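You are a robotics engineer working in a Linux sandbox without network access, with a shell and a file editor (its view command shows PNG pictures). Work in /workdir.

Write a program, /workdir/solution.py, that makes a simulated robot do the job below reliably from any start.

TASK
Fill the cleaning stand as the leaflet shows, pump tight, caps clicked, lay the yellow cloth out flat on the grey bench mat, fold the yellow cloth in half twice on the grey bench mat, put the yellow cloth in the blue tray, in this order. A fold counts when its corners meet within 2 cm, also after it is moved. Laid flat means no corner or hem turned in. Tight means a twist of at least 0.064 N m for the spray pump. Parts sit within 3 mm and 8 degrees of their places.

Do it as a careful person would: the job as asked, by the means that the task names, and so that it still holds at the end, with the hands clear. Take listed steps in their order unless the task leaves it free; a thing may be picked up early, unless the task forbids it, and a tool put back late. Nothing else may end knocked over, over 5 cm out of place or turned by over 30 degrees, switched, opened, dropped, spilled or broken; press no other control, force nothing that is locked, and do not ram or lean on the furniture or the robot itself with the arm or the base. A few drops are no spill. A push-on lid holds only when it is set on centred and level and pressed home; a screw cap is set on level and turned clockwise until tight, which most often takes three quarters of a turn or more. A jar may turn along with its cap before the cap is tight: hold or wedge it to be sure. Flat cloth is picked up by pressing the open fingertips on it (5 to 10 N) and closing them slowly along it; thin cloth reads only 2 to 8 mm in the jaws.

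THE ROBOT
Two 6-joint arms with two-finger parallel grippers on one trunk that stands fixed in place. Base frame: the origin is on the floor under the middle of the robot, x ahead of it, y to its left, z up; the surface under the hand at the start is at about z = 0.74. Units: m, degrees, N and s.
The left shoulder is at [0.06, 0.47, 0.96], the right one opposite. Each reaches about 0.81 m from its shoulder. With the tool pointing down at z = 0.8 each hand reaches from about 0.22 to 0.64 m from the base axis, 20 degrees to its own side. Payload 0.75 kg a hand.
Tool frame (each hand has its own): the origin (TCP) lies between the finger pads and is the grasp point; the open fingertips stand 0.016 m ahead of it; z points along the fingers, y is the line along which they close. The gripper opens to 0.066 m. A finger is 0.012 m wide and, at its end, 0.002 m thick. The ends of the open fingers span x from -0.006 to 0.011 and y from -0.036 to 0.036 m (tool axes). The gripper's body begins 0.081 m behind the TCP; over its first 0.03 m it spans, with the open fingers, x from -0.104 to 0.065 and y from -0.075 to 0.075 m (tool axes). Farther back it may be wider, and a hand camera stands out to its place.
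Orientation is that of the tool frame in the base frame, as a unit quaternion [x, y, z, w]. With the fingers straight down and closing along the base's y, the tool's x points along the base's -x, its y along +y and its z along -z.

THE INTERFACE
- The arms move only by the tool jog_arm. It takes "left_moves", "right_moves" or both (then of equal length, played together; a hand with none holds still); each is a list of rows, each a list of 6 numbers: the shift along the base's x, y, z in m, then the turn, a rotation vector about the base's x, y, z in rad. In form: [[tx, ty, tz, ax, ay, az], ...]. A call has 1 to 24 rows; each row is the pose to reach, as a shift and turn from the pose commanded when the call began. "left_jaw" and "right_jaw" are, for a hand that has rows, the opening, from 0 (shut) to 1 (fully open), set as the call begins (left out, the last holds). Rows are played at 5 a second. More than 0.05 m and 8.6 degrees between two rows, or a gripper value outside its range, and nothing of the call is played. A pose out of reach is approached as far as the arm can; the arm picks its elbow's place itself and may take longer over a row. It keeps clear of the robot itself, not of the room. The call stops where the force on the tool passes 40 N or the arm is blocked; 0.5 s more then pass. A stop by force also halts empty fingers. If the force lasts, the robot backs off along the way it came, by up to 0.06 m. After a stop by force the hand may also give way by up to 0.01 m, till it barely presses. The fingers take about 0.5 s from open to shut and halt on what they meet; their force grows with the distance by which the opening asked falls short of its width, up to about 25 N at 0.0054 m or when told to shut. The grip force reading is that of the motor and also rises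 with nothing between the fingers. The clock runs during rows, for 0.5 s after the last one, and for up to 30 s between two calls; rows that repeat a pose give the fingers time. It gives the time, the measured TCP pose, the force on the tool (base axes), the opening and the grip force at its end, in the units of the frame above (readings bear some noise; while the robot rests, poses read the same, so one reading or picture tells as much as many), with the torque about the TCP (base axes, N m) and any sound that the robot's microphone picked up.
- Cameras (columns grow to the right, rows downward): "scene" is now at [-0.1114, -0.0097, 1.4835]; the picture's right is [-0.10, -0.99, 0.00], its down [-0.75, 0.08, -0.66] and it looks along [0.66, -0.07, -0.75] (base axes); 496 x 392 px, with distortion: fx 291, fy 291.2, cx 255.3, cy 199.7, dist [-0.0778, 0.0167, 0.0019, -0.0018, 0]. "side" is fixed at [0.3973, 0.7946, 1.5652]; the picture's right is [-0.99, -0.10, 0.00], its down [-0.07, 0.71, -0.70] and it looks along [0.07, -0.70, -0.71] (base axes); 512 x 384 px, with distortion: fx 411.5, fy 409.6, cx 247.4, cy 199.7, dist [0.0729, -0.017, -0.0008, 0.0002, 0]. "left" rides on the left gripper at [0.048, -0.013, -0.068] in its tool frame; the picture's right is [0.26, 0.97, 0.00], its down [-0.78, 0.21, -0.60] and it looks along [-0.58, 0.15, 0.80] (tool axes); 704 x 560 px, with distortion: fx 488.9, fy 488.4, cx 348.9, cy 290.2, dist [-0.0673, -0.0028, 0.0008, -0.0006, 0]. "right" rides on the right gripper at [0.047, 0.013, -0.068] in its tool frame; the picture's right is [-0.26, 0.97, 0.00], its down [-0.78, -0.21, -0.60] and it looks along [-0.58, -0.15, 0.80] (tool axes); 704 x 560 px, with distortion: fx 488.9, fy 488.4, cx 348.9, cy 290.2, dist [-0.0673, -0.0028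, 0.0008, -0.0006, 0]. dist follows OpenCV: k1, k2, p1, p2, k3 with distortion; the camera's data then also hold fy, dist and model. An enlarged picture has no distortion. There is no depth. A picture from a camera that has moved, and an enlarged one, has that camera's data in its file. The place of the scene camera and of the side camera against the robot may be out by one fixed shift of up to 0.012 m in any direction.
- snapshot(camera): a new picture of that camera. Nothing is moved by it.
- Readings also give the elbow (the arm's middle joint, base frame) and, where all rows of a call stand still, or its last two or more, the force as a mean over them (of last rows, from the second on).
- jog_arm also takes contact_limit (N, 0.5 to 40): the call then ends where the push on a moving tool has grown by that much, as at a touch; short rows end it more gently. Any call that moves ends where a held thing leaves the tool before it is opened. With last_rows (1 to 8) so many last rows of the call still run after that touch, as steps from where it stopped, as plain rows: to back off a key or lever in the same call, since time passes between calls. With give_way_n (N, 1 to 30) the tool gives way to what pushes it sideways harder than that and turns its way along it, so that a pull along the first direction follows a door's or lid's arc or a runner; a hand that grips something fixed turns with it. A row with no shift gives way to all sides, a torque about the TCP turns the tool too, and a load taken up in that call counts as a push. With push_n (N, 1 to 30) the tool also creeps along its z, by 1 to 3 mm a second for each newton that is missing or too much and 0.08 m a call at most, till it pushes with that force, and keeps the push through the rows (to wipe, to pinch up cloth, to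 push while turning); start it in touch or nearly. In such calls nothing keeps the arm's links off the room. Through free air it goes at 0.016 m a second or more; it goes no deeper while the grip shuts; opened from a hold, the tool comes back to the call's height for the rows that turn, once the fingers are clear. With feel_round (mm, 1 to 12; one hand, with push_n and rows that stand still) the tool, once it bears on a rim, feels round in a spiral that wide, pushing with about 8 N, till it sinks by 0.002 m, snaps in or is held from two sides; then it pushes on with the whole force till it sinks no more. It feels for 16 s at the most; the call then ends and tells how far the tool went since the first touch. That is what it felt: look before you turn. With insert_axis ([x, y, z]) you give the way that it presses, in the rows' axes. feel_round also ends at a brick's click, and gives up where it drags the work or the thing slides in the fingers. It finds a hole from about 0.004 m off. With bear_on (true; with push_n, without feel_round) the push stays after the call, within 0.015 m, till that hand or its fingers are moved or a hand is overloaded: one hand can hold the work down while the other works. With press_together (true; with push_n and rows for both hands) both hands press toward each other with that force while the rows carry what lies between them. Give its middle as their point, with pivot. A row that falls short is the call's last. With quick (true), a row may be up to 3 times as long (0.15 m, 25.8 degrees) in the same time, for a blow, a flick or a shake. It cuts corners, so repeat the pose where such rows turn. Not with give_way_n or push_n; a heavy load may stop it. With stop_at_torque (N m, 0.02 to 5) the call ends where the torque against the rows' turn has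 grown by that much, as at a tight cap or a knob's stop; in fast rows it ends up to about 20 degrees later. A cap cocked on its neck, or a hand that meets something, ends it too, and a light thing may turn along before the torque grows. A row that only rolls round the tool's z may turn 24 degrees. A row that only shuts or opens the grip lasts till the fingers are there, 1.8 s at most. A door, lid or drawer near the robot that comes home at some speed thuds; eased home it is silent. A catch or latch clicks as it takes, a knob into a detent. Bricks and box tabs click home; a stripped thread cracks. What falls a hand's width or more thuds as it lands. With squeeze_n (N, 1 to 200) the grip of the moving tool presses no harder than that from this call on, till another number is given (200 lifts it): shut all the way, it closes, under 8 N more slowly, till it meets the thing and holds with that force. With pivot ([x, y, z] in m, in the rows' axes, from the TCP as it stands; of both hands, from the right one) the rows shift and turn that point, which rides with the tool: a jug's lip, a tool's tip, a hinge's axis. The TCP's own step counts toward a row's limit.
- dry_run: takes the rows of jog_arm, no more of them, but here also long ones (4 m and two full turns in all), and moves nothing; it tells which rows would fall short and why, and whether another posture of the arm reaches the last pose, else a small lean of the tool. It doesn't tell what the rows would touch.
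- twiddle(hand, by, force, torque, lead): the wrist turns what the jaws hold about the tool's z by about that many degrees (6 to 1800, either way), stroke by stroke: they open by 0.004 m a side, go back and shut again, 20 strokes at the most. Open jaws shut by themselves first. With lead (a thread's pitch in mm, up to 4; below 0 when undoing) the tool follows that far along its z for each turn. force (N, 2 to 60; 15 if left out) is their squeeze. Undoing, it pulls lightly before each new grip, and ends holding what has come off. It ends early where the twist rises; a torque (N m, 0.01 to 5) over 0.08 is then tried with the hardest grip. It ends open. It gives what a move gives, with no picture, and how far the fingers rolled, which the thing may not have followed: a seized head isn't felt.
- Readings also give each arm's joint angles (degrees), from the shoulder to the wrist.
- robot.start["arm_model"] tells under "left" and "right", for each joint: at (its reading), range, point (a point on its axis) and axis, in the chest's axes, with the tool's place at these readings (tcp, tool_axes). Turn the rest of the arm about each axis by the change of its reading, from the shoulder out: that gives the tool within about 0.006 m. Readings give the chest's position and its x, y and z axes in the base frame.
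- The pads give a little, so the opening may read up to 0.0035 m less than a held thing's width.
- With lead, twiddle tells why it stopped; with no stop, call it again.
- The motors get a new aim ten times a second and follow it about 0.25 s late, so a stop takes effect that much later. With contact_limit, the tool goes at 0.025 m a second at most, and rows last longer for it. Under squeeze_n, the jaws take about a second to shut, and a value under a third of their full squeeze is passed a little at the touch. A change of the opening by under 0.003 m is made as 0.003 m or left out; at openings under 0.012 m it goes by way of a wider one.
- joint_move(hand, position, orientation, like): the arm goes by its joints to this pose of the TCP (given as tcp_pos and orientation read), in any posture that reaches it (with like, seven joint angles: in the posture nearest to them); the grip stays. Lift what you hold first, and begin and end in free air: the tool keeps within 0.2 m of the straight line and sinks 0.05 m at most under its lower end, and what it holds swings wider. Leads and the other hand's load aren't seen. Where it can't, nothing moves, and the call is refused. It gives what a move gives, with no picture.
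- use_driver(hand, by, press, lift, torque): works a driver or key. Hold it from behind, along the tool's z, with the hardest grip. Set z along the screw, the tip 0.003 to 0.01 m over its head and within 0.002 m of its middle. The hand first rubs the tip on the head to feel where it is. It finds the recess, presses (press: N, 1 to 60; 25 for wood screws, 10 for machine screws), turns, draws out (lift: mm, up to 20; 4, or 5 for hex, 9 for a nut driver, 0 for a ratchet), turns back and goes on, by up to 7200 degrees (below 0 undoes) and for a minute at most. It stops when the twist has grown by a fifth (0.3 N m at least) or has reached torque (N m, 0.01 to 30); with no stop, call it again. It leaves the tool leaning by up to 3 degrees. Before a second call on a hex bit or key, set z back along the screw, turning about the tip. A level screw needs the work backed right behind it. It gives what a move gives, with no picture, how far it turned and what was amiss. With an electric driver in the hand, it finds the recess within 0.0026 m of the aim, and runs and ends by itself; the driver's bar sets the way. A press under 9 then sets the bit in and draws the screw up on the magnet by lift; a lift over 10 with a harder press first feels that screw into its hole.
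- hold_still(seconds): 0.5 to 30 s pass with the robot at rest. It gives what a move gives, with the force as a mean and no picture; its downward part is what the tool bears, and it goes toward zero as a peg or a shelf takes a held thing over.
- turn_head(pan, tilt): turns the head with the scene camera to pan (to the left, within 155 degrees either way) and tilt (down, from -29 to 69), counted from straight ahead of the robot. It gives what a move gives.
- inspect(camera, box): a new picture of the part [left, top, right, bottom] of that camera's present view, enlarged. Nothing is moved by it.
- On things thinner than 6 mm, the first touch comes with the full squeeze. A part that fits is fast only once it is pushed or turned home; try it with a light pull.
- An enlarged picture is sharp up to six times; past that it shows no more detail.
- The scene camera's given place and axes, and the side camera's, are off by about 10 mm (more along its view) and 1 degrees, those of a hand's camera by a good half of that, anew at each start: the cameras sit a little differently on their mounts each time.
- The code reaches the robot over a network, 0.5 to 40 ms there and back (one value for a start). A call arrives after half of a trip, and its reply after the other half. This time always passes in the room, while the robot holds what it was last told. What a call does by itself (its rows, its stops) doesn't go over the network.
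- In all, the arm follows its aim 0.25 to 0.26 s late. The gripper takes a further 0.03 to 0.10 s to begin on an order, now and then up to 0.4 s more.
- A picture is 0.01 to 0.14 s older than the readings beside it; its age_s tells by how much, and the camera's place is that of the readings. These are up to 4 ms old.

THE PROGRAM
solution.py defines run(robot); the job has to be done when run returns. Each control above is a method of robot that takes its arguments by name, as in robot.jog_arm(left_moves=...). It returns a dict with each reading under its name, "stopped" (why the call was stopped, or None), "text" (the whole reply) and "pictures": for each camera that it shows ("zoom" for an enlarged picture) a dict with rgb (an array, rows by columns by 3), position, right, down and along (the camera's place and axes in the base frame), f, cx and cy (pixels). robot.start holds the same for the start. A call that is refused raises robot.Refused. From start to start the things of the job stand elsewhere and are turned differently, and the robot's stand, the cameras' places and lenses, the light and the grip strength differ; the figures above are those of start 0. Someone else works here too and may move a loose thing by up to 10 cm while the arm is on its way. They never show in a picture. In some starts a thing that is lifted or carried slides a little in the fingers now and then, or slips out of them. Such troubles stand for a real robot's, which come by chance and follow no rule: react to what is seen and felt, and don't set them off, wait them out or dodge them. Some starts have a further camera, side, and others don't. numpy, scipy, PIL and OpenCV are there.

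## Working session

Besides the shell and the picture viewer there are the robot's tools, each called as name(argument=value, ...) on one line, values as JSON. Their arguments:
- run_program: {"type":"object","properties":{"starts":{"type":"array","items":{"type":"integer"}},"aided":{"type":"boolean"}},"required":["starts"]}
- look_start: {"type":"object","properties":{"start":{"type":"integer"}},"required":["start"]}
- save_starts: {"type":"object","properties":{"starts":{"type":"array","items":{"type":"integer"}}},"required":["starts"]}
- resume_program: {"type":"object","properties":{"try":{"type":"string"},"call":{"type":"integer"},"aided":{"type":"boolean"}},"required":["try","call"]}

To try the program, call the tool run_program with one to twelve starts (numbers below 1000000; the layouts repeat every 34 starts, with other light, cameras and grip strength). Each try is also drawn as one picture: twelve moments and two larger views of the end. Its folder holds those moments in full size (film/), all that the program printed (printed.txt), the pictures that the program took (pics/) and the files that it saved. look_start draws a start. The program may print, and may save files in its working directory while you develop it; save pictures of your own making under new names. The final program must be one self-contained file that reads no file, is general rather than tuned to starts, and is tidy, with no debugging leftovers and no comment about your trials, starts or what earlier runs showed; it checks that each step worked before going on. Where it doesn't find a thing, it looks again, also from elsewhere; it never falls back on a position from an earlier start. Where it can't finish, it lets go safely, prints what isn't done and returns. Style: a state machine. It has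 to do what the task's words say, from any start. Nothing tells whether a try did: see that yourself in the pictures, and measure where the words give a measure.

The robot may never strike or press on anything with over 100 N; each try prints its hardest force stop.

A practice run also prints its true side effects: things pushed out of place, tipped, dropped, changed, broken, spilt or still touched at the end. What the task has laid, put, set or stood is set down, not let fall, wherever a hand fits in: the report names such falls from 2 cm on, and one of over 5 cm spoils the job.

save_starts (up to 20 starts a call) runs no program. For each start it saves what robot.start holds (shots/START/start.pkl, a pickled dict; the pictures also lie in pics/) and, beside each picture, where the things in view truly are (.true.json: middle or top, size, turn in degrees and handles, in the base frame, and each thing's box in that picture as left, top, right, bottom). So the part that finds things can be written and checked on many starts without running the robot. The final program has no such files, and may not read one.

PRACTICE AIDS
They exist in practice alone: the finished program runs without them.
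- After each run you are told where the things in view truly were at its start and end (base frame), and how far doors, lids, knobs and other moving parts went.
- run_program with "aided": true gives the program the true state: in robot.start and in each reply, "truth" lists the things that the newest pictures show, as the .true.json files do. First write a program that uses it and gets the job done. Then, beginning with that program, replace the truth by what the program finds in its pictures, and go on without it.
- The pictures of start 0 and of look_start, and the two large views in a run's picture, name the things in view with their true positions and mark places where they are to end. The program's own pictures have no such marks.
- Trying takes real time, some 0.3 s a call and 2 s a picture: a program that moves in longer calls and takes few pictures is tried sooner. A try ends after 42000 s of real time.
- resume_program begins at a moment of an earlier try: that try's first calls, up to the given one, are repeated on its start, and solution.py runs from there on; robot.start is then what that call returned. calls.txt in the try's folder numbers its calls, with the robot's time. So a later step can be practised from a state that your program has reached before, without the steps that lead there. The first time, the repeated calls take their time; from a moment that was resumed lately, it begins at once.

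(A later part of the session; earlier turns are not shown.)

View /workdir/out/m.png

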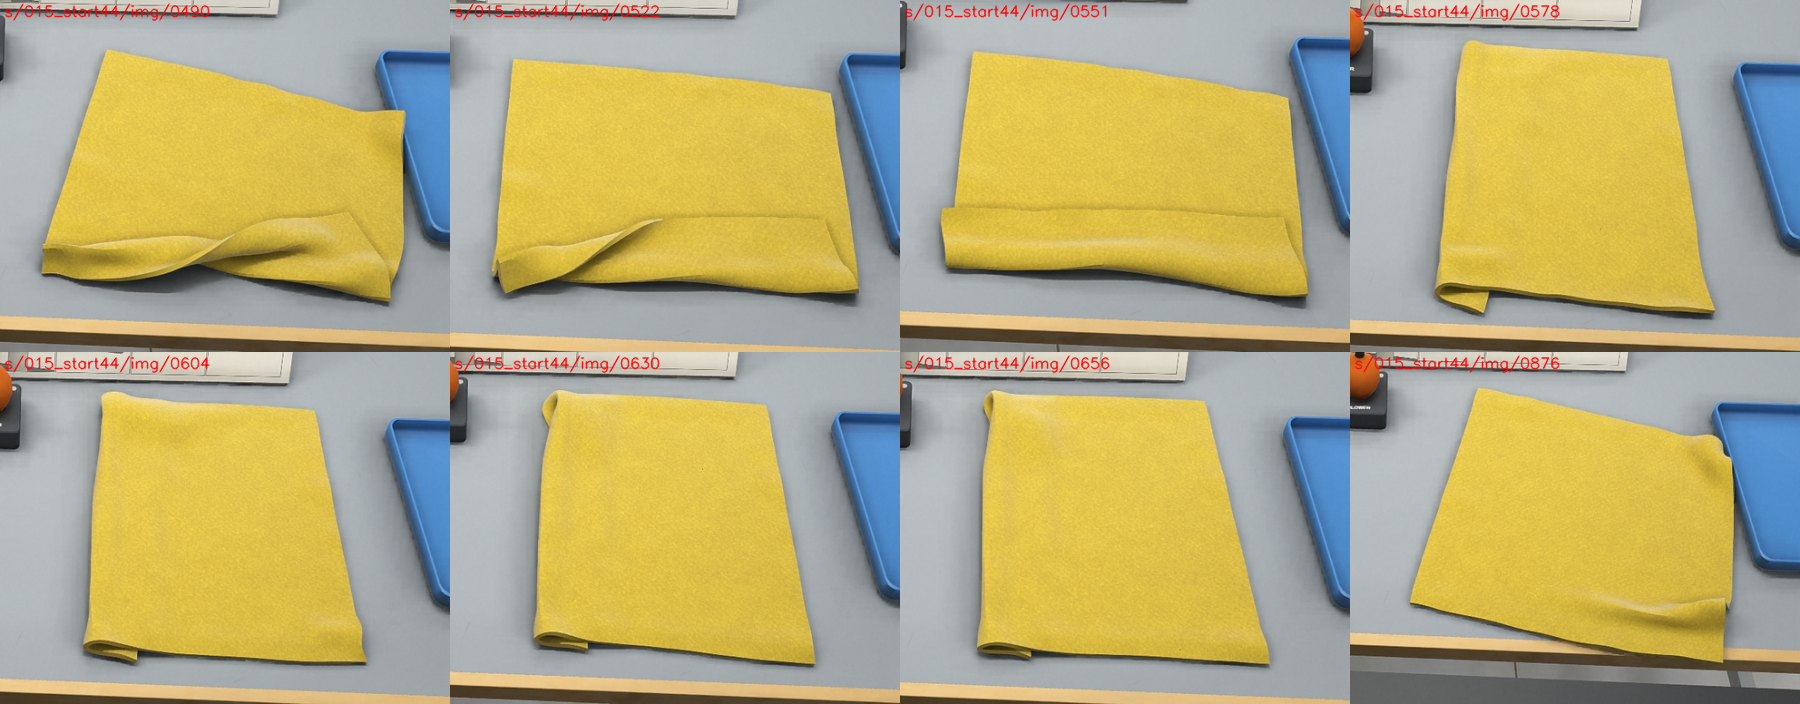

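```bash
cd /workdir; sed -n 1,200p runs/015_start65/notes.txt | grep -v "swept" | sed -n 1,60p | cut -c1-220
```

```text
[0 0s] STATE survey None
[25 24s]   found [('blower', [0.1, -1.5, -1.3]), (' brush', [0.2, -0.5, -1.0]), ('en cap', [-0.3, -2.1, -1.3]), ('ue cap', [-0.4, -1.1, -1.5]), ('bottle', [-0.5, -1.6, -0.9]), ('y pump', [-0.7, -1.4, -0.6]), ('b tube', [
[25 24s] STATE choose None
[25 24s] STATE fetch spray bottle
[27 38s]   hover spray bottle 0.9067796610169492 [-1.34  0.68  0.93]
[28 40s]   at [ 0.63 -1.94 -1.07]
[29 42s]   width 32.0 33.6
[30 43s] STATE mount spray bottle
[33 45s]   sight 0.8594594594594595 0.9555555555555556 [-0.18  0.05  0.15] [-0.18 -0.63 -0.17]
[33 45s]   in hand 0.8791208791208791 [ 0.09 -0.2   0.64] 0.7060674561970238
[33 45s]   ranged [0.83 0.85] [ 0.26 -0.04 -0.37]
[34 47s]   caught [ 0.3   0.27 -0.92]
[35 49s]   in [ 0.96 -0.12  1.23]
[39 52s]   mounted spray bottle 0.9335443037974683 [ 0.11 -0.32  1.79] 0.28403436366212426
[39 52s]   TRUE spray bottle ([0.55, 0.257, 0.786], 0, -147.0, [0.745, 0.827]) None
[39 52s] STATE choose spray bottle
[39 52s] STATE fetch spray pump
[41 55s]   hover spray pump 0.8411214953271028 [-0.26  0.06 -0.76]
[42 57s]   at [-0.27 -0.17 -0.14]
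[43 58s]   width 21.5 22.4
[46 64s]   in hand 0.7947019867549668 [-1.3   0.03  0.32] 0.040531389948361266
[50 69s] STATE choose spray pump
[50 69s] STATE fetch spray pump
[53 76s]   hover spray pump 0.7663551401869159 [-0.44  1.8  -1.59]
[54 77s]   at [-0.79 -0.58  1.17]
[55 79s]   width 21.2 22.4
[56 80s] STATE mount spray pump
[60 87s]   base 0.9530685920577617
[60 87s]   sight 0.8636363636363636 0.935 [-0.19 -0.08  0.03] [0.24 0.01 0.19]
[60 87s]   in hand 0.6706827309236948 [-1.31 -0.29  0.97] 0.3232881445090747
[60 87s]   ranged [0.53 0.64] [-0.29  0.26 -0.45]
[61 89s]   caught [ 0.09  0.18 -1.9 ]
[62 92s]   in [ 1.47 -1.32  4.54]
[66 95s]   mounted spray pump 0.5394736842105263 [-6.44 15.07  5.54] 16.499762548512248
[66 95s] Trouble in mount: the spray pump does not sit right.
[66 95s] STATE recover spray pump
[73 103s] STATE choose spray pump
[73 103s] STATE fetch spray pump
[76 106s]   hover spray pump 0.5422077922077922 [-8.9  -4.11 -0.17]
[77 108s]   at [ 1.44 -0.31  1.36]
[78 110s]   width 21.3 22.4
[79 111s] STATE mount spray pump
[82 113s]   base 0.9162303664921466
[82 113s]   sight 0.8900523560209425 0.895 [-0.18  0.05  0.3 ] [-0.   -0.19 -0.01]
[82 113s]   in hand 0.34065637065637067 [ 43.68  -0.18 -23.45] 26.400958171748066
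[82 113s]   ranged [0.42 0.34] [ 0.23 -0.66  0.37]
[83 116s]   caught [ 1.09 -0.96 -1.12]
[84 119s]   in [-0.05 -1.04 -2.34]
[88 122s]   mounted spray pump 0.37433155080213903 [ 0.24 -0.25  5.57] 1.8606155905636708
[88 122s] Trouble in mount: the spray pump is not in its place.
[88 122s] STATE recover spray pump
[96 130s]   on seat spray pump 0.37333333333333335 0.2070157
[96 130s] STATE choose spray pump
[96 130s] STATE fetch spray pump
[98 136s]   hover spray pump 0.23580786026200873 [-7.76 -4.66 -0.34]
[98 136s] Trouble in fetch: the spray pump is not where it was.
[98 136s] STATE recover spray pump
[106 146s]   on seat spray pump 0.37333333333333335 0.22816257
[106 146s] STATE choose spray pump
[106 146s] STATE fetch spray pump
```

```bash
cd /workdir; d=runs/015_start65; ls $d/img | sed -n 24,52p | tr '\n' ' '; python3 dev/mont.py out/m.png 4 450 $d/img/0058.png $d/img/0059.png $d/img/0060.png $d/img/0065.png $d/img/0066.png $d/img/0076.png $d/img/0081.png $d/img/0088.png; sed -n 280,302p parts/p85_cloth.py; cat parts/p75_stand.py | sed -n 1,215p
```

```text
0050.png 0053.png 0059.png 0060.png 0065.png 0066.png 0071.png 0072.png 0073.png 0075.png 0076.png 0081.png 0082.png 0087.png 0088.png 0093.png 0094.png 0095.png 0096.png 0098.png 0103.png 0104.png 0105.png 0106.png 0108.png 0113.png 0114.png 0115.png 0116.png 
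        A cloth that is still small after it has hung from two corners, and no larger than before, is stuck in itself.
        """
        stuck, self.area_when_hung = outline.area < min(1.08 * self.area_when_hung, 0.62 * CLOTH_SIDE ** 2), 0.0
        place = self.work_place()
        options = [(worth * np.exp(boldness * self.chance.normal()), corners)
                   for worth, corners in self.choices(outline, place, stuck)]
        for worth, corners in sorted(options, key=lambda option: -option[0]):
            try:
                pinches, waypoints = (self.plan_hang(place, *corners) if len(corners) == 2 else
                                      cheapest(self.plan_drag, [(hand, place, *corners, stuck) for hand in HANDS]))
            except Trouble:
                continue
            note("  ACTION", worth, [(c.place[:2], c.quality) for c in corners], "stuck", stuck)
            for (hand, near), corner in zip(self.peek(pinches).items(), corners):
                tip = corner.place + corner.inward * 0.006
                seen = near.height_on_ray(outline.view.pose.p, tip)
                if seen is None:
                    raise Trouble("the cloth is not where it was")
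                pinches[hand].shift(seen - tip)
            self.take(pinches)
            self.sweep(waypoints)
            if len(corners) == 2:
# ---------------------------------------------------------------- filling the stand

CLICK_FORCES = range(9, 76, 6)
COLLAR_GRIP, COLLAR_SQUEEZE = (0.0645, 0.014, 0.002), 16
STROKE_STEP, TURN_BETWEEN_LOOKS = 8 * DEG, 300 * DEG
THREAD_TRAVEL, BOTTLE_PLAY = 0.0035, 0.006
TIGHT_TWIST = 0.14  # as the wrist reads it, with its own friction
NUDGES = np.array([[0, 0, 0]] * 3 + [[1, 1, 0], [-1, -1, 0], [1, -1, 0], [-1, 1, 0]]) * 1.4 * MM


class Fitter(Mover):
    """Picks the parts up and mounts them."""

    def __init__(self, bench):
        super().__init__(bench)
        self.hand, self.load, self.origin = "left", None, None
        self.wedge, self.thread_started, self.stuck_strokes = 9, False, 0

    @property
    def arm(self):
        return self.cell.arms[self.hand]

    def use(self, hand):
        self.park(set(HANDS) - {hand})
        self.hand = hand

    def glide(self, *legs):
        """Go straight from pose to pose; each leg is a pose and the length of the rows that lead to it."""
        starts = [self.arm.pose] + [pose for pose, _ in legs]
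        self.cell.follow({self.hand: [pose for start, (end, step) in zip(starts, legs)
                                      for pose in straight(self.hand, start, end, step)]})

    def plan(self, name):
        """The next transfer of a part, and whether it leads to the part's seat."""
        start, end = self.bench.things[name].pose, Pose(self.bench.seat(name).p, np.eye(3))
        direct = self.planner.transfer(name, start, end, entry_of(name))
        if direct and direct.cost < 90:
            return direct, True
        relay = self.planner.relay(name, start, end, entry_of(name))
        if not direct and not relay:
            raise Trouble(f"no grip on the {name} is within reach")
        return (relay, False) if relay and (not direct or relay.cost < direct.cost) else (direct, True)

    def hover_over(self, grip, tool, gap):
        """Go near a part with open fingers, and look whether and exactly where it is; returns the tool pose to suit."""
        name = grip.name
        thing = self.bench.things[name]
        before = thing.pose
        self.travel({self.hand: tool * HOVER}, grip.opening(gap))
        views, others = [self.cell.view(self.hand)], self.bench.others(name)
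        found, seated = Thing(thing.shape, before), self.bench.is_by_seat(name)
        edges = fit_edges(found, views, wobble(1.5 * MM, 1.5 * MM, 2 * DEG), others) if seated else home_in(found, views, others)
        if seated and edges < 0.55:
            found, edges = self.bench.on_seat(name, self.bench.seat(name), views)
        note("  hover", name, edges, before.offset_to(found.pose)[:3] * 1e3)
        if edges < (0.35 if seated else 0.52):
            self.bench.forget(name)
            raise Trouble(f"the {name} is not where it was")
        thing.pose = found.pose
        tool = (found.pose * before.inverse() * tool if is_lying(thing)
                else tool.shifted(found.point(grip.height) - before.world(UP * grip.height)))
        self.check_room(name, tool, -0.002)
        return tool

    def check_room(self, name, tool, least):
        base = [MOUNTS[name][0]] if MOUNTS[name][0] in PARTS else []
        if self.bench.arm_room(self.hand, tool, self.arm.width, [name] + base) < least:
            raise Trouble(f"the {name} needs another grip")

    def reach_round(self, grip, tool):
        """Bring the open fingers round a part."""
        self.glide((tool.toward(tool * HOVER, 0.25), 0.025), (tool, 0.008))
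        note("  at", self.arm.pose.offset_to(tool)[:3] * 1e3)
        if length(self.arm.pose.p - tool.p) > 0.007:
            raise Trouble(f"the fingers did not get round the {grip.name}")

    def close_on(self, grip, squeeze):
        opening = self.arm.width
        self.cell.grip({self.hand: 0}, 2, squeeze_n=squeeze)
        note("  width", self.arm.width * 1e3, grip.width * 1e3)
        if not 0.65 * grip.width < self.arm.width < grip.width + 0.004:
            self.let_go(opening)
            raise Trouble(f"the fingers did not close on the {grip.name}")

    def pick(self, transfer):
        grip = transfer.grip
        self.use(transfer.hand)
        self.reach_round(grip, self.hover_over(grip, transfer.pick.tool, transfer.pick.gap))
        self.close_on(grip, grip.part.squeeze)
        part = self.bench.things.pop(grip.name)
        axis = self.arm.pose.R.T @ part.pose.R[:, 2] * [1, 0, 1]
        middle = self.arm.pose.local(part.point(grip.height)) * [1, 0, 1]
        grip.held = Pose(middle - unit(axis) * grip.height, turn_between(grip.held.R[:, 2], axis) @ grip.held.R)
        self.load, self.origin = grip, part.pose
        self.glide((self.arm.pose.shifted(UP * 0.03), 0.012))
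        self.check_hold()

    def check_hold(self):
        grip = self.load
        if self.arm.width < grip.width * 0.4:
            self.load = None
            raise Trouble(f"the {grip.name} has slipped out of the fingers")

    def carry(self, goal):
        self.travel({self.hand: goal}, load=self.load)
        self.check_hold()

    def let_go(self, width):
        """Open the fingers and draw them back."""
        self.cell.grip({self.hand: width}, squeeze_n=200)
        self.load = None
        clear = self.arm.pose * HOVER
        self.glide((self.arm.pose.toward(clear, 0.3), 0.01), (clear, 0.025))
        if not self.arm.anchored:
            self.cell.anchor(self.hand, clear)

    def set_down(self, tool, place):
        """Put the load down at a place on the bench, with the tool about at that pose."""
        grip = self.load
        self.carry(tool.shifted(UP * 0.028))
        self.refit_load([self.cell.view(self.hand)])
        self.glide((self.tool_for(place).shifted(-UP * 0.002), 0.007))
        self.let_go(grip.opening(0.012))
        self.bench.things[grip.name] = Thing(grip.part.shape, place)
        if home_in(self.bench.things[grip.name], [self.cell.view(self.hand)], self.bench.others(grip.name)) < 0.45:
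            self.bench.forget(grip.name)
            raise Trouble(f"the {grip.name} did not stay where it was put")

    def put_back(self):
        """Put the load down where it was taken, or else on a free spot; if that has failed before, right below the hand."""
        grip, origin, self.origin = self.load, self.origin, None
        for place in [origin] + self.planner.free_places(grip.name) if origin else []:
            stance = self.planner.stance(self.hand, grip, place, LEAVING_GAPS, 0.03)
            if stance.tool:
                return self.set_down(stance.tool, place)
        drop = (self.arm.pose * grip.held).world(grip.part.skin)[:, 2].min() - TABLE
        path = straight(self.hand, self.arm.pose, self.arm.pose.shifted(-UP * drop), 0.007)
        self.cell.play({self.hand: self.arm.aims_along(path)}, contact_limit=20)
        self.let_go(grip.opening(0.012))

    def tool_for(self, place):
        """The tool pose, turned as little as may be, that holds the load's axis on that of the place."""
        held, tool = self.load.held, self.arm.pose
        R = turn_between(tool.R @ held.R[:, 2], place.R[:, 2]) @ tool.R
        return Pose(place.p - R @ held.p, R)

    def refit_load(self, views):
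        """Find how the part sits in the fingers now."""
        grip, held, tool, others = self.load, self.load.held, self.arm.pose, self.bench.others()
        thing, pivot = Thing(grip.part.held_shape, tool * held), tool.R @ held.R[:, 2] * grip.height
        x, y, z = tool.R.T
        freedom = twists([x * 1.5 * MM, y * 0.5 * MM, z * 1.5 * MM], [y * 2.5 * DEG, x * 0.7 * DEG, z * 0.7 * DEG], pivot)
        edges = fit_edges(thing, views, freedom, others)
        if edges < 0.6:
            other = Thing(thing.shape, tool * held)
            for step in (2.0, 1.0):
                steps = np.arange(-6, 7)[:, None] * step
                take_best(other, views, grid_of(twists(steps * x * MM), twists(steps * z * MM),
                                                twists(turns=steps * y * 2 * DEG, about=pivot)), others, step * MM)
            edges, thing = max((edges, thing), (fit_edges(other, views, freedom, others) - 0.03, other), key=lambda pair: pair[0])
        note("  in hand", edges, (tool.inverse() * thing.pose).p * 1e3 - held.p * 1e3,
             angle_between(thing.pose.R[:, 2], tool.R @ held.R[:, 2]) / DEG)
        grip.held = tool.inverse() * thing.pose

    def range_load(self, hand_view, head_view):
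        """The hand's camera tells poorly how far off the load's foot is; the head's camera may tell it better."""
        tool, others = self.arm.pose, self.bench.others()
        first, second = (Thing(self.load.part.held_shape, tool * self.load.held) for _ in range(2))
        ray = unit(first.pose.p - hand_view.pose.p)
        side = unit(np.cross(ray, first.pose.p - head_view.pose.p))
        steps = np.arange(-5, 6)[:, None] * MM
        take_best(second, [head_view], grid_of(twists(steps * 0.8 * ray), twists(steps * 0.5 * side)), others)
        shares = [fit_edges(thing, [head_view], twists([ray * slack, side * slack / 2]), others, (1.2, 0.9))
                  for thing, slack in ((first, 0.1 * MM), (second, 1.5 * MM))]
        note("  ranged", np.round(shares, 2), (second.pose.p - first.pose.p) * 1e3)
        if shares[1] > max(0.55, shares[0] + 0.12):
            self.load.held = tool.inverse() * second.pose

    def sight_seat(self):
        """Look at the held part and its seat together; returns the seat as the hand's camera has it."""
        bench, name = self.bench, self.load.name
        base_name = MOUNTS[name][0]
        base = bench.things[base_name]
        rim = seat_of(name, base).p + UP * entry_of(name)
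        views = [self.cell.view(self.hand), self.cell.view("scene", rim + UP * 0.02, 0.07)]
        others = bench.others(base_name) + [Thing(PARTS[name].shape, self.arm.pose * self.load.held)]
        if base_name != "stand":
            note("  base", fit_edges(base, views, wobble(0.7 * MM, 0.5 * MM, 1 * DEG), others))
        near = Thing(base.shape, base.pose)
        near_edges = fit_edges(near, views[:1], twists(np.diag([1.5, 1.5, 0.5]) * MM), others)
        far = Thing(base.shape, near.pose)
        far_edges = fit_edges(far, views[1:], twists(views[1].pose.R.T[:2] * 2 * MM), others)
        note("  sight", near_edges, far_edges, (near.pose.p - base.pose.p) * 1e3, (far.pose.p - near.pose.p) * 1e3)
        if base_name == "stand" and max(near_edges, far_edges) < 0.4:
            raise Trouble("the stand is not where it was")
        views[1].pose = views[1].pose.shifted(near.pose.p - far.pose.p)
        self.refit_load(views)
        self.range_load(*views)
        return seat_of(name, near)

    def insert(self):
        """Lower the load into its seat; where it lands on the rim, lift it, look and try again."""
        entry = entry_of(self.load.name)
        caught = max(entry - 0.0065, 0.003)
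        self.cell.heard = ""
        for nudge in NUDGES:
            seat = self.sight_seat()
            goal = self.tool_for(Pose(seat.p + nudge, np.eye(3)))
            self.check_room(self.load.name, goal, -0.005)
            self.glide((goal.shifted(UP * (entry + 0.006)), 0.008), (goal.shifted(UP * caught), 0.004))
            note("  caught", goal.shifted(UP * caught).offset_to(self.arm.pose)[:3] * 1e3)
            if self.arm.pose.p[2] < goal.p[2] + caught + 0.0015:
                self.glide((goal.shifted(-UP * 0.0015), 0.005))
                note("  in", goal.offset_to(self.arm.pose)[:3] * 1e3)
                if self.arm.pose.p[2] < goal.p[2] + 0.006:[ WARN:0@0.010] global loadsave.cpp:275 findDecoder imread_('runs/015_start65/img/0058.png'): can't open/read file: check file path/integrity
Traceback (most recent call last):
  File "/workdir/dev/mont.py", line 15, in <module>
    cv2.imwrite(out,mont([cv2.imread(f) for f in fs],cols,w,[f[-26:-4] for f in fs]))
                    ~~~~^^^^^^^^^^^^^^^^^^^^^^^^^^^^^^^^^^^^^^^^^^^^^^^^^^^^^^^^^^^^
  File "/workdir/dev/mont.py", line 4, in mont
    h=int(max(i.shape[0]*w/i.shape[1] for i in ims))
          ~~~^^^^^^^^^^^^^^^^^^^^^^^^^^^^^^^^^^^^^^
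  File "/workdir/dev/mont.py", line 4, in <genexpr>
    h=int(max(i.shape[0]*w/i.shape[1] for i in ims))
              ^^^^^^^
AttributeError: 'NoneType' object has no attribute 'shape'
```

View /workdir/out/m.png

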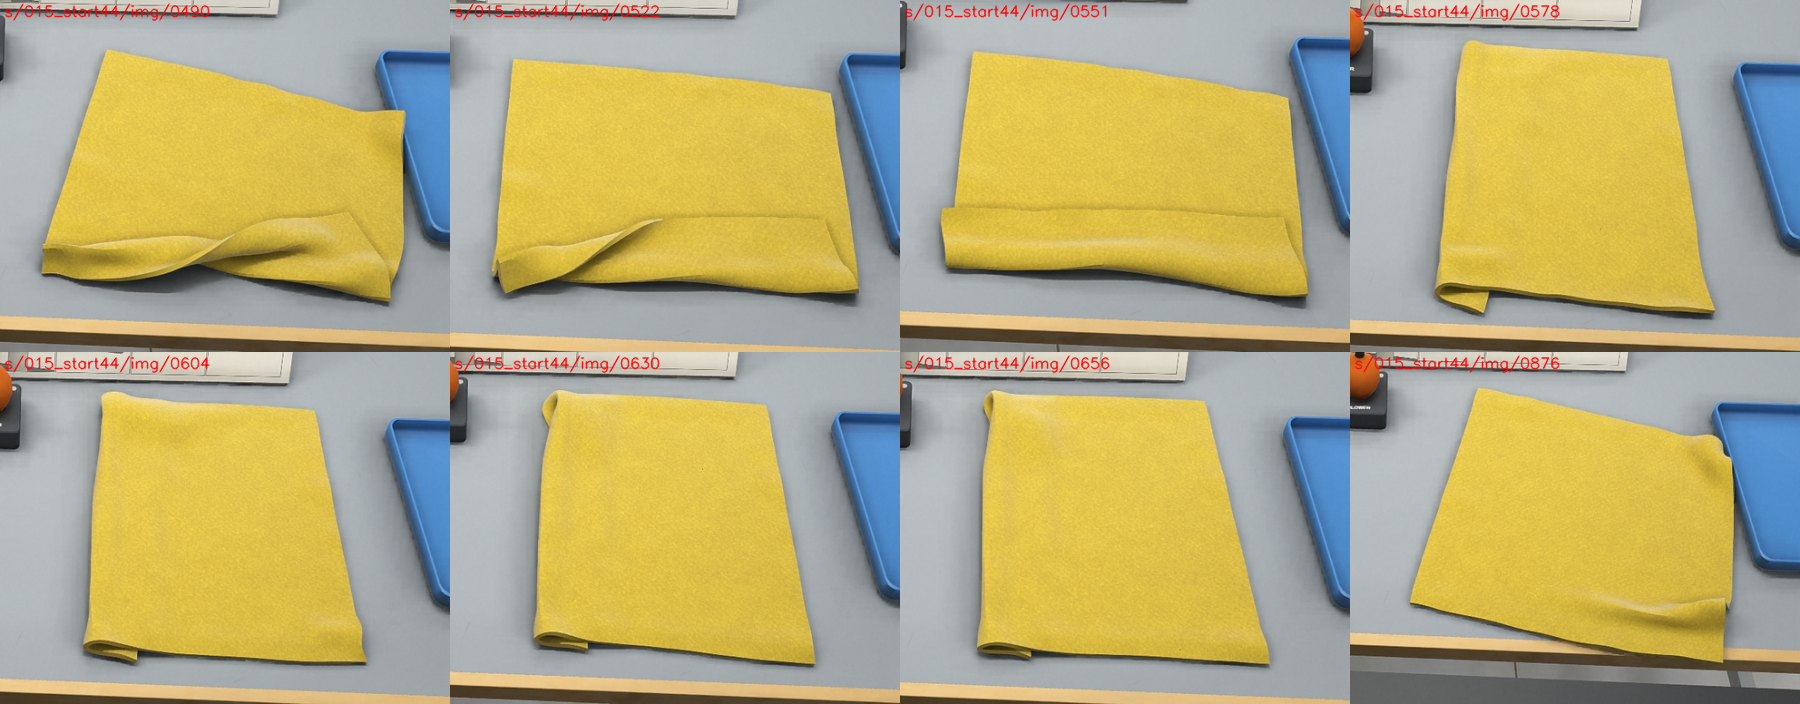

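```bash
cd /workdir; d=runs/015_start65; python3 dev/mont.py out/m.png 4 450 $d/img/0059.png $d/img/0060.png $d/img/0065.png $d/img/0066.png $d/img/0076.png $d/img/0081.png $d/img/0082.png $d/img/0088.png; sed -n 216,330p parts/p75_stand.py; cd dev; python3 - <<'EOF'
from dv import *
R=Run('015_start65')
for n in (53,60,66,73,76,82,88,96):
    t=R.T[n]['spray pump']; b=R.T[n]['spray bottle']; print(n,t['centre'],t['tilt'],t['foot_top_z'],b['centre'],b['tilt'])
for n in range(56,66):
    e=R.L[n][1]; print(n,R.L[n][0],e.get('left_grip_width'),e.get('left_contact_force'),e.get('stopped'),R.tool(n,'left').p*1e3,angle_between(R.tool(n,'left').R[:,2],-UP)/DEG)
EOF
```

```text
                    return seat
            self.glide((goal.shifted(UP * (entry + 0.014)), 0.008))
            self.check_hold()
        raise Trouble(f"the {self.load.name} does not go into its place")

    def press_home(self, name):
        """Press on the cap with the shut fingertips, harder and harder, till it clicks; returns whether it did."""
        cap, R = self.bench.things[name], self.arm.pose.R
        tips = np.concatenate(finger_pieces(0)[:2]) @ R.T
        weights = np.exp((tips[:, 2].min() - tips[:, 2]) / (0.7 * MM))
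        touch = Pose(cap.point(cap.shape.height) - weights @ tips / weights.sum(), R)
        self.travel({self.hand: touch.shifted(UP * 0.025)}, 0)
        self.cell.heard = ""
        self.glide((touch.shifted(UP * 0.008), 0.008), (touch.shifted(-UP * 0.001), 0.003))
        rest = self.arm.aim
        for force in CLICK_FORCES:
            if "snap" not in self.cell.heard and self.arm.anchored and self.arm.force[2] < 33:
                self.cell.play({self.hand: [rest + self.arm.pushing(-UP * force)] * 2})
                note("  press", force, (self.arm.pose.p - touch.p) * 1e3, self.arm.force)
        self.glide((self.arm.pose.shifted(UP * 0.02), 0.008))
        self.let_go(0.04)
        return "snap" in self.cell.heard

    def check_mount(self, name, seat):
        """Look whether the part sits in its place; if it leans or stands proud there, note how."""
        thing, edges = self.bench.on_seat(name, seat, [self.cell.view(self.hand)])
        note("  mounted", name, edges, (thing.pose.p - seat.p) * 1e3, angle_between(thing.pose.R[:, 2], UP) / DEG)
        if edges < 0.4:
            self.bench.forget(name)
            raise Trouble(f"the {name} is not in its place")
        self.bench.things[name] = thing
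        if not sits_right(name, thing, seat):
            self.bench.mounted.discard(name)
            raise Trouble(f"the {name} does not sit right")
        if name in HOLES:
            thing.pose.p[2] = seat.p[2]
        self.bench.mounted.add(name)

    def screwing_stroke(self):
        """A grip on the pump's collar from above, and the longest clockwise run of tool poses that is clear."""
        pump, best = self.bench.things["spray pump"], (0, None, None)
        for lean, bend in itertools.product((0, 8, 16, 24), (24, 16)):
            handicap = lean / 2 + 24 - bend
            if best[0] + handicap < 30:
                grip = Grip("spray pump", lean * DEG, *COLLAR_GRIP)
                tools = [Pose(pump.point(grip.height) - UP * grip.height, rot_z(-yaw)) * grip.held.inverse()
                         for yaw in np.arange(0, 2 * np.pi, STROKE_STEP)]
                clear = [all(within_reach("left", pose, bend * DEG) and self.bench.arm_room(
                    "left", pose, grip.opening(0.014), ["spray pump", "spray bottle"]) > 0.003
                    for pose in (tool, tool * HOVER)) for tool in tools]
                for fits, run in itertools.groupby(zip(clear * 2, tools * 2), key=lambda pair: pair[0]):
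                    run = [tool for _, tool in run]
                    if fits and len(run) > 7 and (len(run) - handicap > best[0] or not best[1]):
                        best = len(run) - handicap, grip, run
        if not best[1]:
            raise Trouble("the hand has no room to turn the pump")
        return best[1:]

    def wedging(self, aim):
        """How the wrist has to be led aside for one finger to jam the bottle in its hole."""
        side = unit(at_height(forward(self.hand, aim).R[:, 1], 0))
        wrist = jacobian(self.hand, aim)[:3, 3:5]
        lead = np.linalg.lstsq(wrist, side * BOTTLE_PLAY, rcond=None)[0] + COMPLIANCE[3:5] * (self.wedge * side @ wrist)
        return np.r_[0, 0, 0, lead, 0]

    def twist(self, tools):
        """Turn the held pump through these poses till it sticks; returns how many it went through.

        To start the thread, the pump is pressed down, and at first not wedged.
        """
        arm, starting, done, stiff = self.arm, not self.thread_started, 0, 0
        plain = np.array(arm.aims_along([tool.shifted(-UP * 0.002 * starting) for tool in tools]))
        plain += arm.pushing(-UP * 4) * starting
        aims = [aim + self.wedging(aim) * (ramp(k, 6, 12) if starting else 1) for k, aim in enumerate(plain)]
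        self.thread_started = True
        while done < len(aims) and stiff < 2:
            rows = aims[done:done + (2 if stiff else 3 if self.stuck_strokes else 5)]
            stopped = self.cell.play({self.hand: rows})
            if stopped or arm.width < 0.018:
                self.wedge *= 0.75 if stopped and "force" in stopped else 1
                self.stuck_strokes += stiff
                raise Trouble("the pump has slipped in the fingers")
            done += len(rows)
            twist = -arm.torque @ forward(self.hand, arm.q).R[:, 2]
            note("  twisted", done, "%.2f" % twist, tools[done - 1].offset_to(arm.pose)[:3] * 1e3, arm.force, arm.width)
            probe("twist")
            stiff = stiff + 1 if twist > TIGHT_TWIST else 0
            self.stuck_strokes *= stiff > 0 or done <= 3
        self.stuck_strokes += stiff == 2
        self.cell.play({self.hand: [plain[done - 1]]})
        return done

    def tighten(self):
        """Screw the pump on till two strokes in a row stick, or it is time to look at it; returns whether they did."""
        self.use("left")
        grip, tools = self.screwing_stroke()
        first = self.hover_over(grip, tools[0], 0.014)
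        tools = [tool.shifted(first.p - tools[0].p) for tool in tools]
        turned = 0
        while True:
            self.reach_round(grip, tools[0])
            self.close_on(grip, COLLAR_SQUEEZE)
            done = self.twist(tools)
            turned += done * STROKE_STEP
            if self.stuck_strokes >= 2 or turned > TURN_BETWEEN_LOOKS * (1 + self.stuck_strokes):
                self.let_go(grip.opening(0.014))
                return self.stuck_strokes >= 2
            self.cell.grip({self.hand: grip.opening(0.014)})
            self.cell.follow({self.hand: [tool.toward(tool * HOVER, 0.2) for tool in tools[done - 1::-1]]})

    def screwed_down(self):
        """How far the pump has gone down the bottle's neck."""
        seat = self.bench.seat("spray pump")
        self.check_mount("spray pump", seat)
        return seat.p[2] - self.bench.things["spray pump"].pose.p[2]
53 [0.295, -0.03, 0.751] 90 [0.737, 0.764] [0.55, 0.257, 0.786] 0
60 [0.548, 0.257, 0.893] 2 [0.849, 0.938] [0.55, 0.257, 0.786] 0
66 [0.549, 0.257, 0.812] 8 [0.767, 0.858] [0.549, 0.257, 0.786] 0
73 [0.549, 0.257, 0.812] 8 [0.767, 0.858] [0.549, 0.257, 0.786] 0
76 [0.549, 0.257, 0.812] 8 [0.767, 0.858] [0.549, 0.257, 0.786] 0
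82 [0.55, 0.253, 0.9] 11 [0.854, 0.946] [0.549, 0.257, 0.786] 0
88 [0.593, 0.359, 0.758] 105 [0.734, 0.781] [0.549, 0.257, 0.786] 0
96 [0.591, 0.36, 0.757] 105 [0.733, 0.782] [0.549, 0.257, 0.786] 0
56 jog_arm 0.0212 [4.2, -6.7, -8.2] None [300.25  -9.55 790.69] 30.027911072818043
57 jog_arm 0.0212 [-17.6, 3.0, 1.0] None [509.09 219.78 899.53] 59.148310547368695
58 jog_arm 0.0212 [-17.6, 1.4, 2.4] None [551.56 264.76 915.24] 62.082195716799696
59 snapshot None None None [551.56 264.76 915.24] 62.082195716799696
60 inspect None None None [551.56 264.76 915.24] 62.082195716799696
61 jog_arm 0.0212 [-4.7, 1.6, 2.4] None [551.93 264.02 883.98] 62.16720273660663
62 jog_arm 0.0212 [-17.0, 1.8, 11.3] None [553.31 262.52 835.32] 62.661521164049226
63 jog_arm 0.0312 [-4.7, -0.4, 0.7] None [553.5  262.39 835.51] 62.70872871465626
64 jog_arm 0.0312 [0.9, -0.6, -6.2] None [567.15 305.85 877.44] 62.56812158138432
65 snapshot None None None [567.15 305.85 877.44] 62.56812158138432
```

View /workdir/out/m.png

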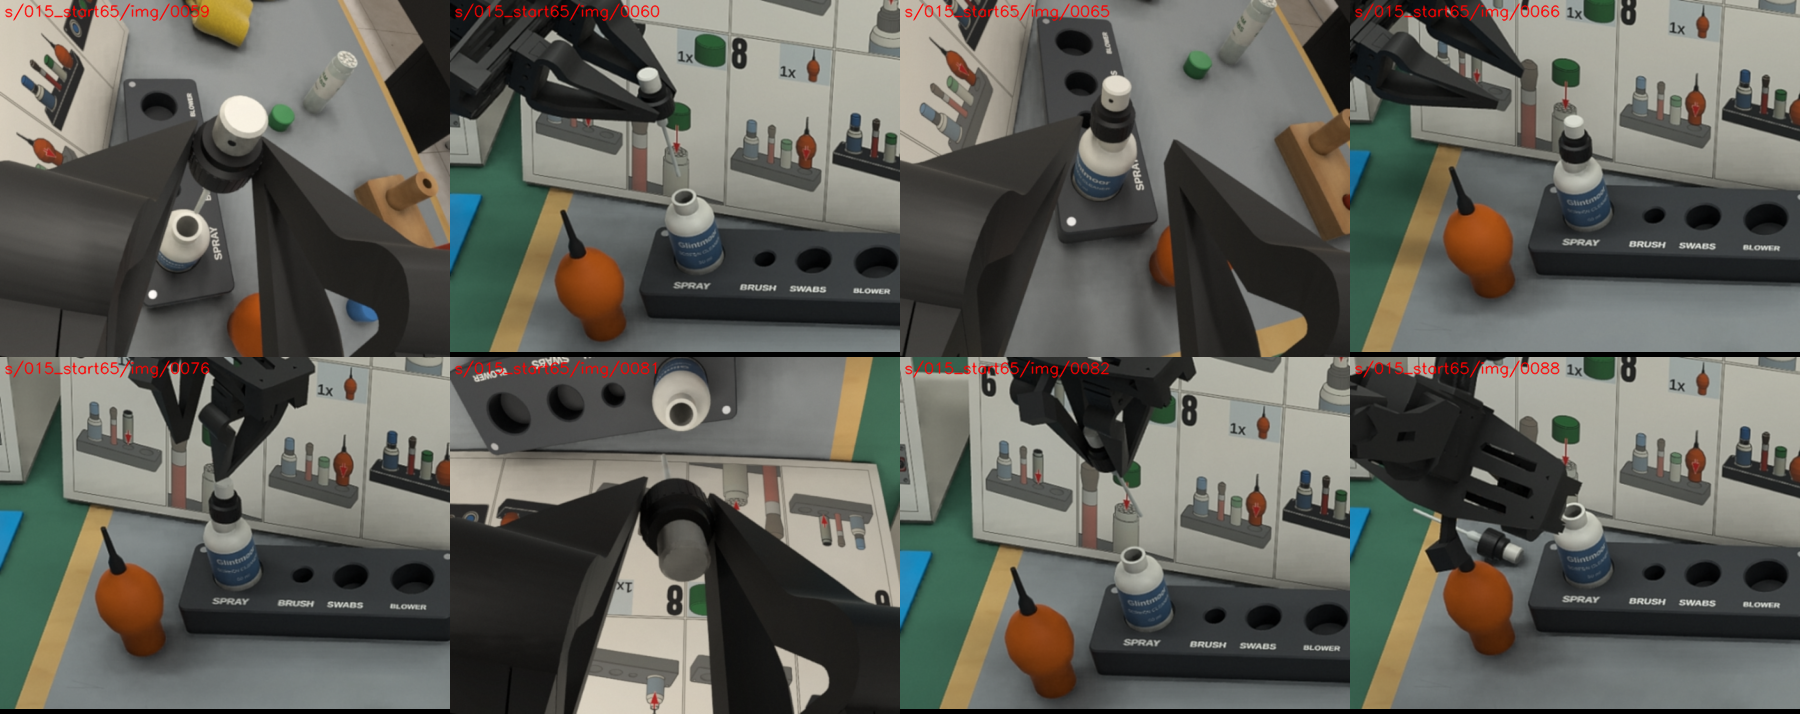

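```bash
cd /workdir; for d in runs/015_start*; do echo "== $d $(grep -m1 'STATE judge' $d/notes.txt | cut -d' ' -f1,2)"; sed '/STATE judge/,$d' $d/notes.txt | grep "Trouble\|screwed\|< j" | cut -c1-150 | sed 's/the commanded pose is now.*//' | head -30; done
```

```text
== runs/015_start34 [236 280s]
[98 120s]   screwed False 4.58154788819265
[143 172s]   screwed True 6.177447478009412
[164 195s]   < jog_arm  | heard: snap
[217 256s]   < jog_arm  | heard: snap
== runs/015_start37 [265 329s]
[93 122s]   screwed False 2.7927503613196514
[122 155s]   screwed False 5.392622849275441
[143 184s] Trouble in tighten: the pump has slipped in the fingers.
[163 207s]   screwed True 6.485372350435115
[181 231s]   < jog_arm  | heard: snap
[237 297s]   < jog_arm  | heard: snap
== runs/015_start39 [234 289s]
[80 99s]   screwed False 3.0998305254344993
[109 133s]   screwed False 5.275133895153661
[146 182s]   screwed True 6.604264691249639
[163 203s]   < jog_arm  | heard: snap
[215 267s]   < jog_arm  | heard: snap
== runs/015_start44 [435 523s]
[78 105s]   < jog_arm stopped in row 4 (left hand): the force on the tool passed its limit at 40 N (the readings are from after the stop); the command
[78 105s] Trouble in tighten: the pump has slipped in the fingers.
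[79 106s]   < jog_arm  | stops so far: 1, the hardest at 40 N
[80 109s]   < jog_arm  | stops so far: 1, the hardest at 40 N
[81 109s]   < joint_move  | stops so far: 1, the hardest at 40 N
[82 113s]   < jog_arm  | stops so far: 1, the hardest at 40 N
[86 117s]   < jog_arm  | stops so far: 1, the hardest at 40 N
[88 118s]   < jog_arm  | stops so far: 1, the hardest at 40 N
[89 120s]   < jog_arm  | stops so far: 1, the hardest at 40 N
[90 122s]   < jog_arm  | stops so far: 1, the hardest at 40 N
[92 123s]   < jog_arm  | stops so far: 1, the hardest at 40 N
[94 125s]   < jog_arm  | stops so far: 1, the hardest at 40 N
[96 126s]   < jog_arm  | stops so far: 1, the hardest at 40 N
[98 127s]   < jog_arm  | stops so far: 1, the hardest at 40 N
[99 128s]   < jog_arm  | stops so far: 1, the hardest at 40 N
[100 132s]   < jog_arm  | stops so far: 1, the hardest at 40 N
[101 133s]   < jog_arm  | stops so far: 1, the hardest at 40 N
[102 135s]   < jog_arm  | stops so far: 1, the hardest at 40 N
[103 137s]   < jog_arm  | stops so far: 1, the hardest at 40 N
[105 138s]   < jog_arm  | stops so far: 1, the hardest at 40 N
[107 140s]   < jog_arm  | stops so far: 1, the hardest at 40 N
[109 141s]   < jog_arm  | stops so far: 1, the hardest at 40 N
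[111 142s]   < jog_arm  | stops so far: 1, the hardest at 40 N
[112 143s]   < jog_arm  | stops so far: 1, the hardest at 40 N
[113 147s]   < jog_arm  | stops so far: 1, the hardest at 40 N
[114 148s]   < jog_arm  | stops so far: 1, the hardest at 40 N
[115 150s]   < jog_arm  | stops so far: 1, the hardest at 40 N
[116 152s]   < jog_arm  | stops so far: 1, the hardest at 40 N
[118 153s]   < jog_arm  | stops so far: 1, the hardest at 40 N
[120 155s]   < jog_arm  | stops so far: 1, the hardest at 40 N
== runs/015_start48 [260 325s]
[42 57s] Trouble in fetch: the spray pump is not where it was.
[93 123s]   screwed False 2.5215258005771846
[122 156s]   screwed False 4.81581930742303
[146 190s] Trouble in tighten: the pump has slipped in the fingers.
[168 213s]   screwed True 6.059439220449492
[186 234s]   < jog_arm  | heard: snap
[241 302s]   < jog_arm  | heard: snap
== runs/015_start56 [310 382s]
[58 88s] Trouble in tighten: the fingers did not get round the spray pump.
[108 141s]   screwed False 2.5461515716632688
[151 189s]   screwed False 5.644708471545856
[207 249s]   screwed True 6.235520129515115
[227 271s]   < jog_arm  | heard: snap
[279 339s]   < jog_arm  | heard: snap
== runs/015_start59 [562 668s]
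[104 159s]   < jog_arm stopped in row 4 (left hand): the force on the tool passed its limit at 40 N (the readings are from after the stop); the comman
[104 159s] Trouble in tighten: the pump has slipped in the fingers.
[105 161s]   < jog_arm  | stops so far: 1, the hardest at 40 N
[106 164s]   < jog_arm  | stops so far: 1, the hardest at 40 N
[107 164s]   < joint_move  | stops so far: 1, the hardest at 40 N
[108 168s]   < jog_arm  | stops so far: 1, the hardest at 40 N
[112 172s]   < jog_arm  | stops so far: 1, the hardest at 40 N
[114 174s]   < jog_arm  | stops so far: 1, the hardest at 40 N
[115 175s]   < jog_arm  | stops so far: 1, the hardest at 40 N
[116 177s]   < jog_arm  | stops so far: 1, the hardest at 40 N
[118 179s]   < jog_arm  | stops so far: 1, the hardest at 40 N
[120 180s]   < jog_arm  | stops so far: 1, the hardest at 40 N
[122 181s]   < jog_arm  | stops so far: 1, the hardest at 40 N
[124 182s]   < jog_arm  | stops so far: 1, the hardest at 40 N
[125 183s]   < jog_arm  | stops so far: 1, the hardest at 40 N
[126 187s]   < jog_arm  | stops so far: 1, the hardest at 40 N
[127 188s]   < jog_arm  | stops so far: 1, the hardest at 40 N
[128 189s]   < jog_arm  | stops so far: 1, the hardest at 40 N
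[129 191s]   < jog_arm  | stops so far: 1, the hardest at 40 N
[131 193s]   < jog_arm  | stops so far: 1, the hardest at 40 N
[133 194s]   < jog_arm  | stops so far: 1, the hardest at 40 N
[135 195s]   < jog_arm  | stops so far: 1, the hardest at 40 N
[137 196s]   < jog_arm  | stops so far: 1, the hardest at 40 N
[138 197s]   < jog_arm  | stops so far: 1, the hardest at 40 N
[139 201s]   < jog_arm  | stops so far: 1, the hardest at 40 N
[140 202s]   < jog_arm  | stops so far: 1, the hardest at 40 N
[141 203s]   < jog_arm  | stops so far: 1, the hardest at 40 N
[142 205s]   < jog_arm  | stops so far: 1, the hardest at 40 N
[144 206s]   < jog_arm  | stops so far: 1, the hardest at 40 N
[146 208s]   < jog_arm  | stops so far: 1, the hardest at 40 N
== runs/015_start65 [213 280s]
[66 95s] Trouble in mount: the spray pump does not sit right.
[88 122s] Trouble in mount: the spray pump is not in its place.
[98 136s] Trouble in fetch: the spray pump is not where it was.
[108 151s] Trouble in fetch: the spray pump is not where it was.
[118 167s] Trouble in fetch: the spray pump is not where it was.
[128 182s] Trouble in fetch: the spray pump is not where it was.
[193 255s]   < jog_arm  | heard: snap
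```

```bash
cd /workdir; python3 - <<'EOF'
import glob,re
for d in sorted(glob.glob('runs/01[345]_start*')):
    L=open(d+'/notes.txt').read().split('\n'); cur=None; out=[]
    for i,l in enumerate(L):
        if 'STATE' in l: cur=l
        if cur and 'mount spray pump' in cur and re.search(r'\]\s+in \[',l):
            m=[x for x in L[i:i+6] if 'mounted spray pump' in x]; t=[x for x in L[i:i+7] if 'TRUE spray pump' in x]
            print(d[5:],l.split('in ')[1],'|',m and re.sub(r'(\.\d\d)\d+',r'\1',m[0].split('pump')[1]),'|',t and t[0].split('pump')[1][:26])
EOF
```

```text
013_start1 [-0.51  0.16 -1.71] |  0.89 [-0.1   0.96 -1.38] 0.41 |  ([0.549, 0.357, 0.809], 0
013_start10 [0.38 0.2  0.21] |  0.77 [ 0.06 -0.51  0.11] 0.28 |  ([0.549, 0.157, 0.809], 0
013_start15 [ 0.2   0.64 -0.04] |  0.80 [ 0.02  0.04 -0.29] 0.26 |  ([0.55, 0.257, 0.809], 0,
013_start16 [ 0.31 -0.3  -0.19] |  0.87 [ 0.24 -0.64 -0.03] 0.36 |  ([0.6, 0.257, 0.809], 0, 
013_start25 [1.74 0.95 3.56] |  0.73 [-0.16  0.15  4.04] 2.29 |  ([0.549, 0.107, 0.812], 7
013_start38 [ 0.59 -0.15 -0.47] |  0.78 [ 0.2  -0.48  0.07] 0.22 |  ([0.549, 0.257, 0.809], 0
013_start71 [0.47 1.15 3.  ] |  0.91 [ 0.38  0.75 -2.11] 0.33 |  ([0.549, 0.257, 0.809], 0
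013_start8 [ 0.45 -0.61 -0.83] |  0.80 [-0.1   0.31 -0.89] 2.32 |  ([0.499, 0.207, 0.809], 0
014_start105 [-0.1  -0.33  1.14] |  0.78 [ 0.49 -0.17 -3.21] 1.08 |  ([0.549, 0.257, 0.812], 7
014_start107 [ 0.45  0.1  -0.72] |  0.85 [ 0.08 -0.74 -0.03] 0.15 |  ([0.549, 0.307, 0.809], 0
014_start108 [-0.17 -0.57  2.95] |  0.87 [-0.35 -0.62 -1.19] 0.64 |  ([0.499, 0.307, 0.809], 0
014_start114 [1.17 0.13 2.96] |  0.73 [ 0.06 -0.79 -1.76] 0.79 |  ([0.549, 0.357, 0.809], 0
014_start116 [-0.79 -0.56 -2.4 ] |  0.85 [-0.07 -0.68  0.09] 0.55 |  ([0.549, 0.257, 0.809], 0
014_start124 [1.68 1.73 1.79] |  0.79 [-0.51 -0.06  4.38] 1.76 |  ([0.549, 0.157, 0.812], 7
014_start124 [ 1.97 -0.82  2.11] |  0.79 [ 0.42 -0.15 -0.18] 1.00 |  ([0.548, 0.157, 0.809], 0
014_start126 [ 0.17 -0.3   2.55] |  0.79 [-0.09 -0.32 -0.11] 0.27 |  ([0.599, 0.307, 0.809], 0
014_start127 [0.   1.26 2.99] |  0.60 [0.66 0.01 1.78] 1.54 |  ([0.55, 0.106, 0.812], 7,
015_start34 [ 1.73 -1.1   2.87] |  0.88 [ 0.57  0.28 -1.64] 0.45 |  ([0.599, 0.307, 0.809], 0
015_start37 [0.55 0.39 4.03] |  0.92 [0.34 0.68 0.76] 0.27 |  ([0.549, 0.257, 0.809], 0
015_start39 [ 1.55 -0.21  1.28] |  0.87 [ 0.06 -0.47 -1.28] 0.22 |  ([0.55, 0.307, 0.809], 0,
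015_start44 [ 0.86 -0.22 -0.11] |  0.65 [ 0.14 -0.39  0.01] 0.34 |  ([0.549, 0.157, 0.809], 0
015_start48 [-0.19 -0.    0.1 ] |  0.81 [ 0.11 -0.03 -0.08] 0.14 |  ([0.549, 0.257, 0.809], 0
015_start56 [0.53 0.56 3.57] |  0.87 [ 0.56  0.44 -0.87] 0.78 |  ([0.549, 0.157, 0.809], 0
015_start59 [2.2 1.7 4.3] |  0.69 [-0.44 -8.34 -0.08] 7.46 |  ([0.549, 0.107, 0.809], 0
015_start65 [ 1.47 -1.32  4.54] |  0.53 [-6.44 15.07  5.54] 16.49 | []
015_start65 [-0.05 -1.04 -2.34] |  0.37 [ 0.24 -0.25  5.57] 1.86 | []
```

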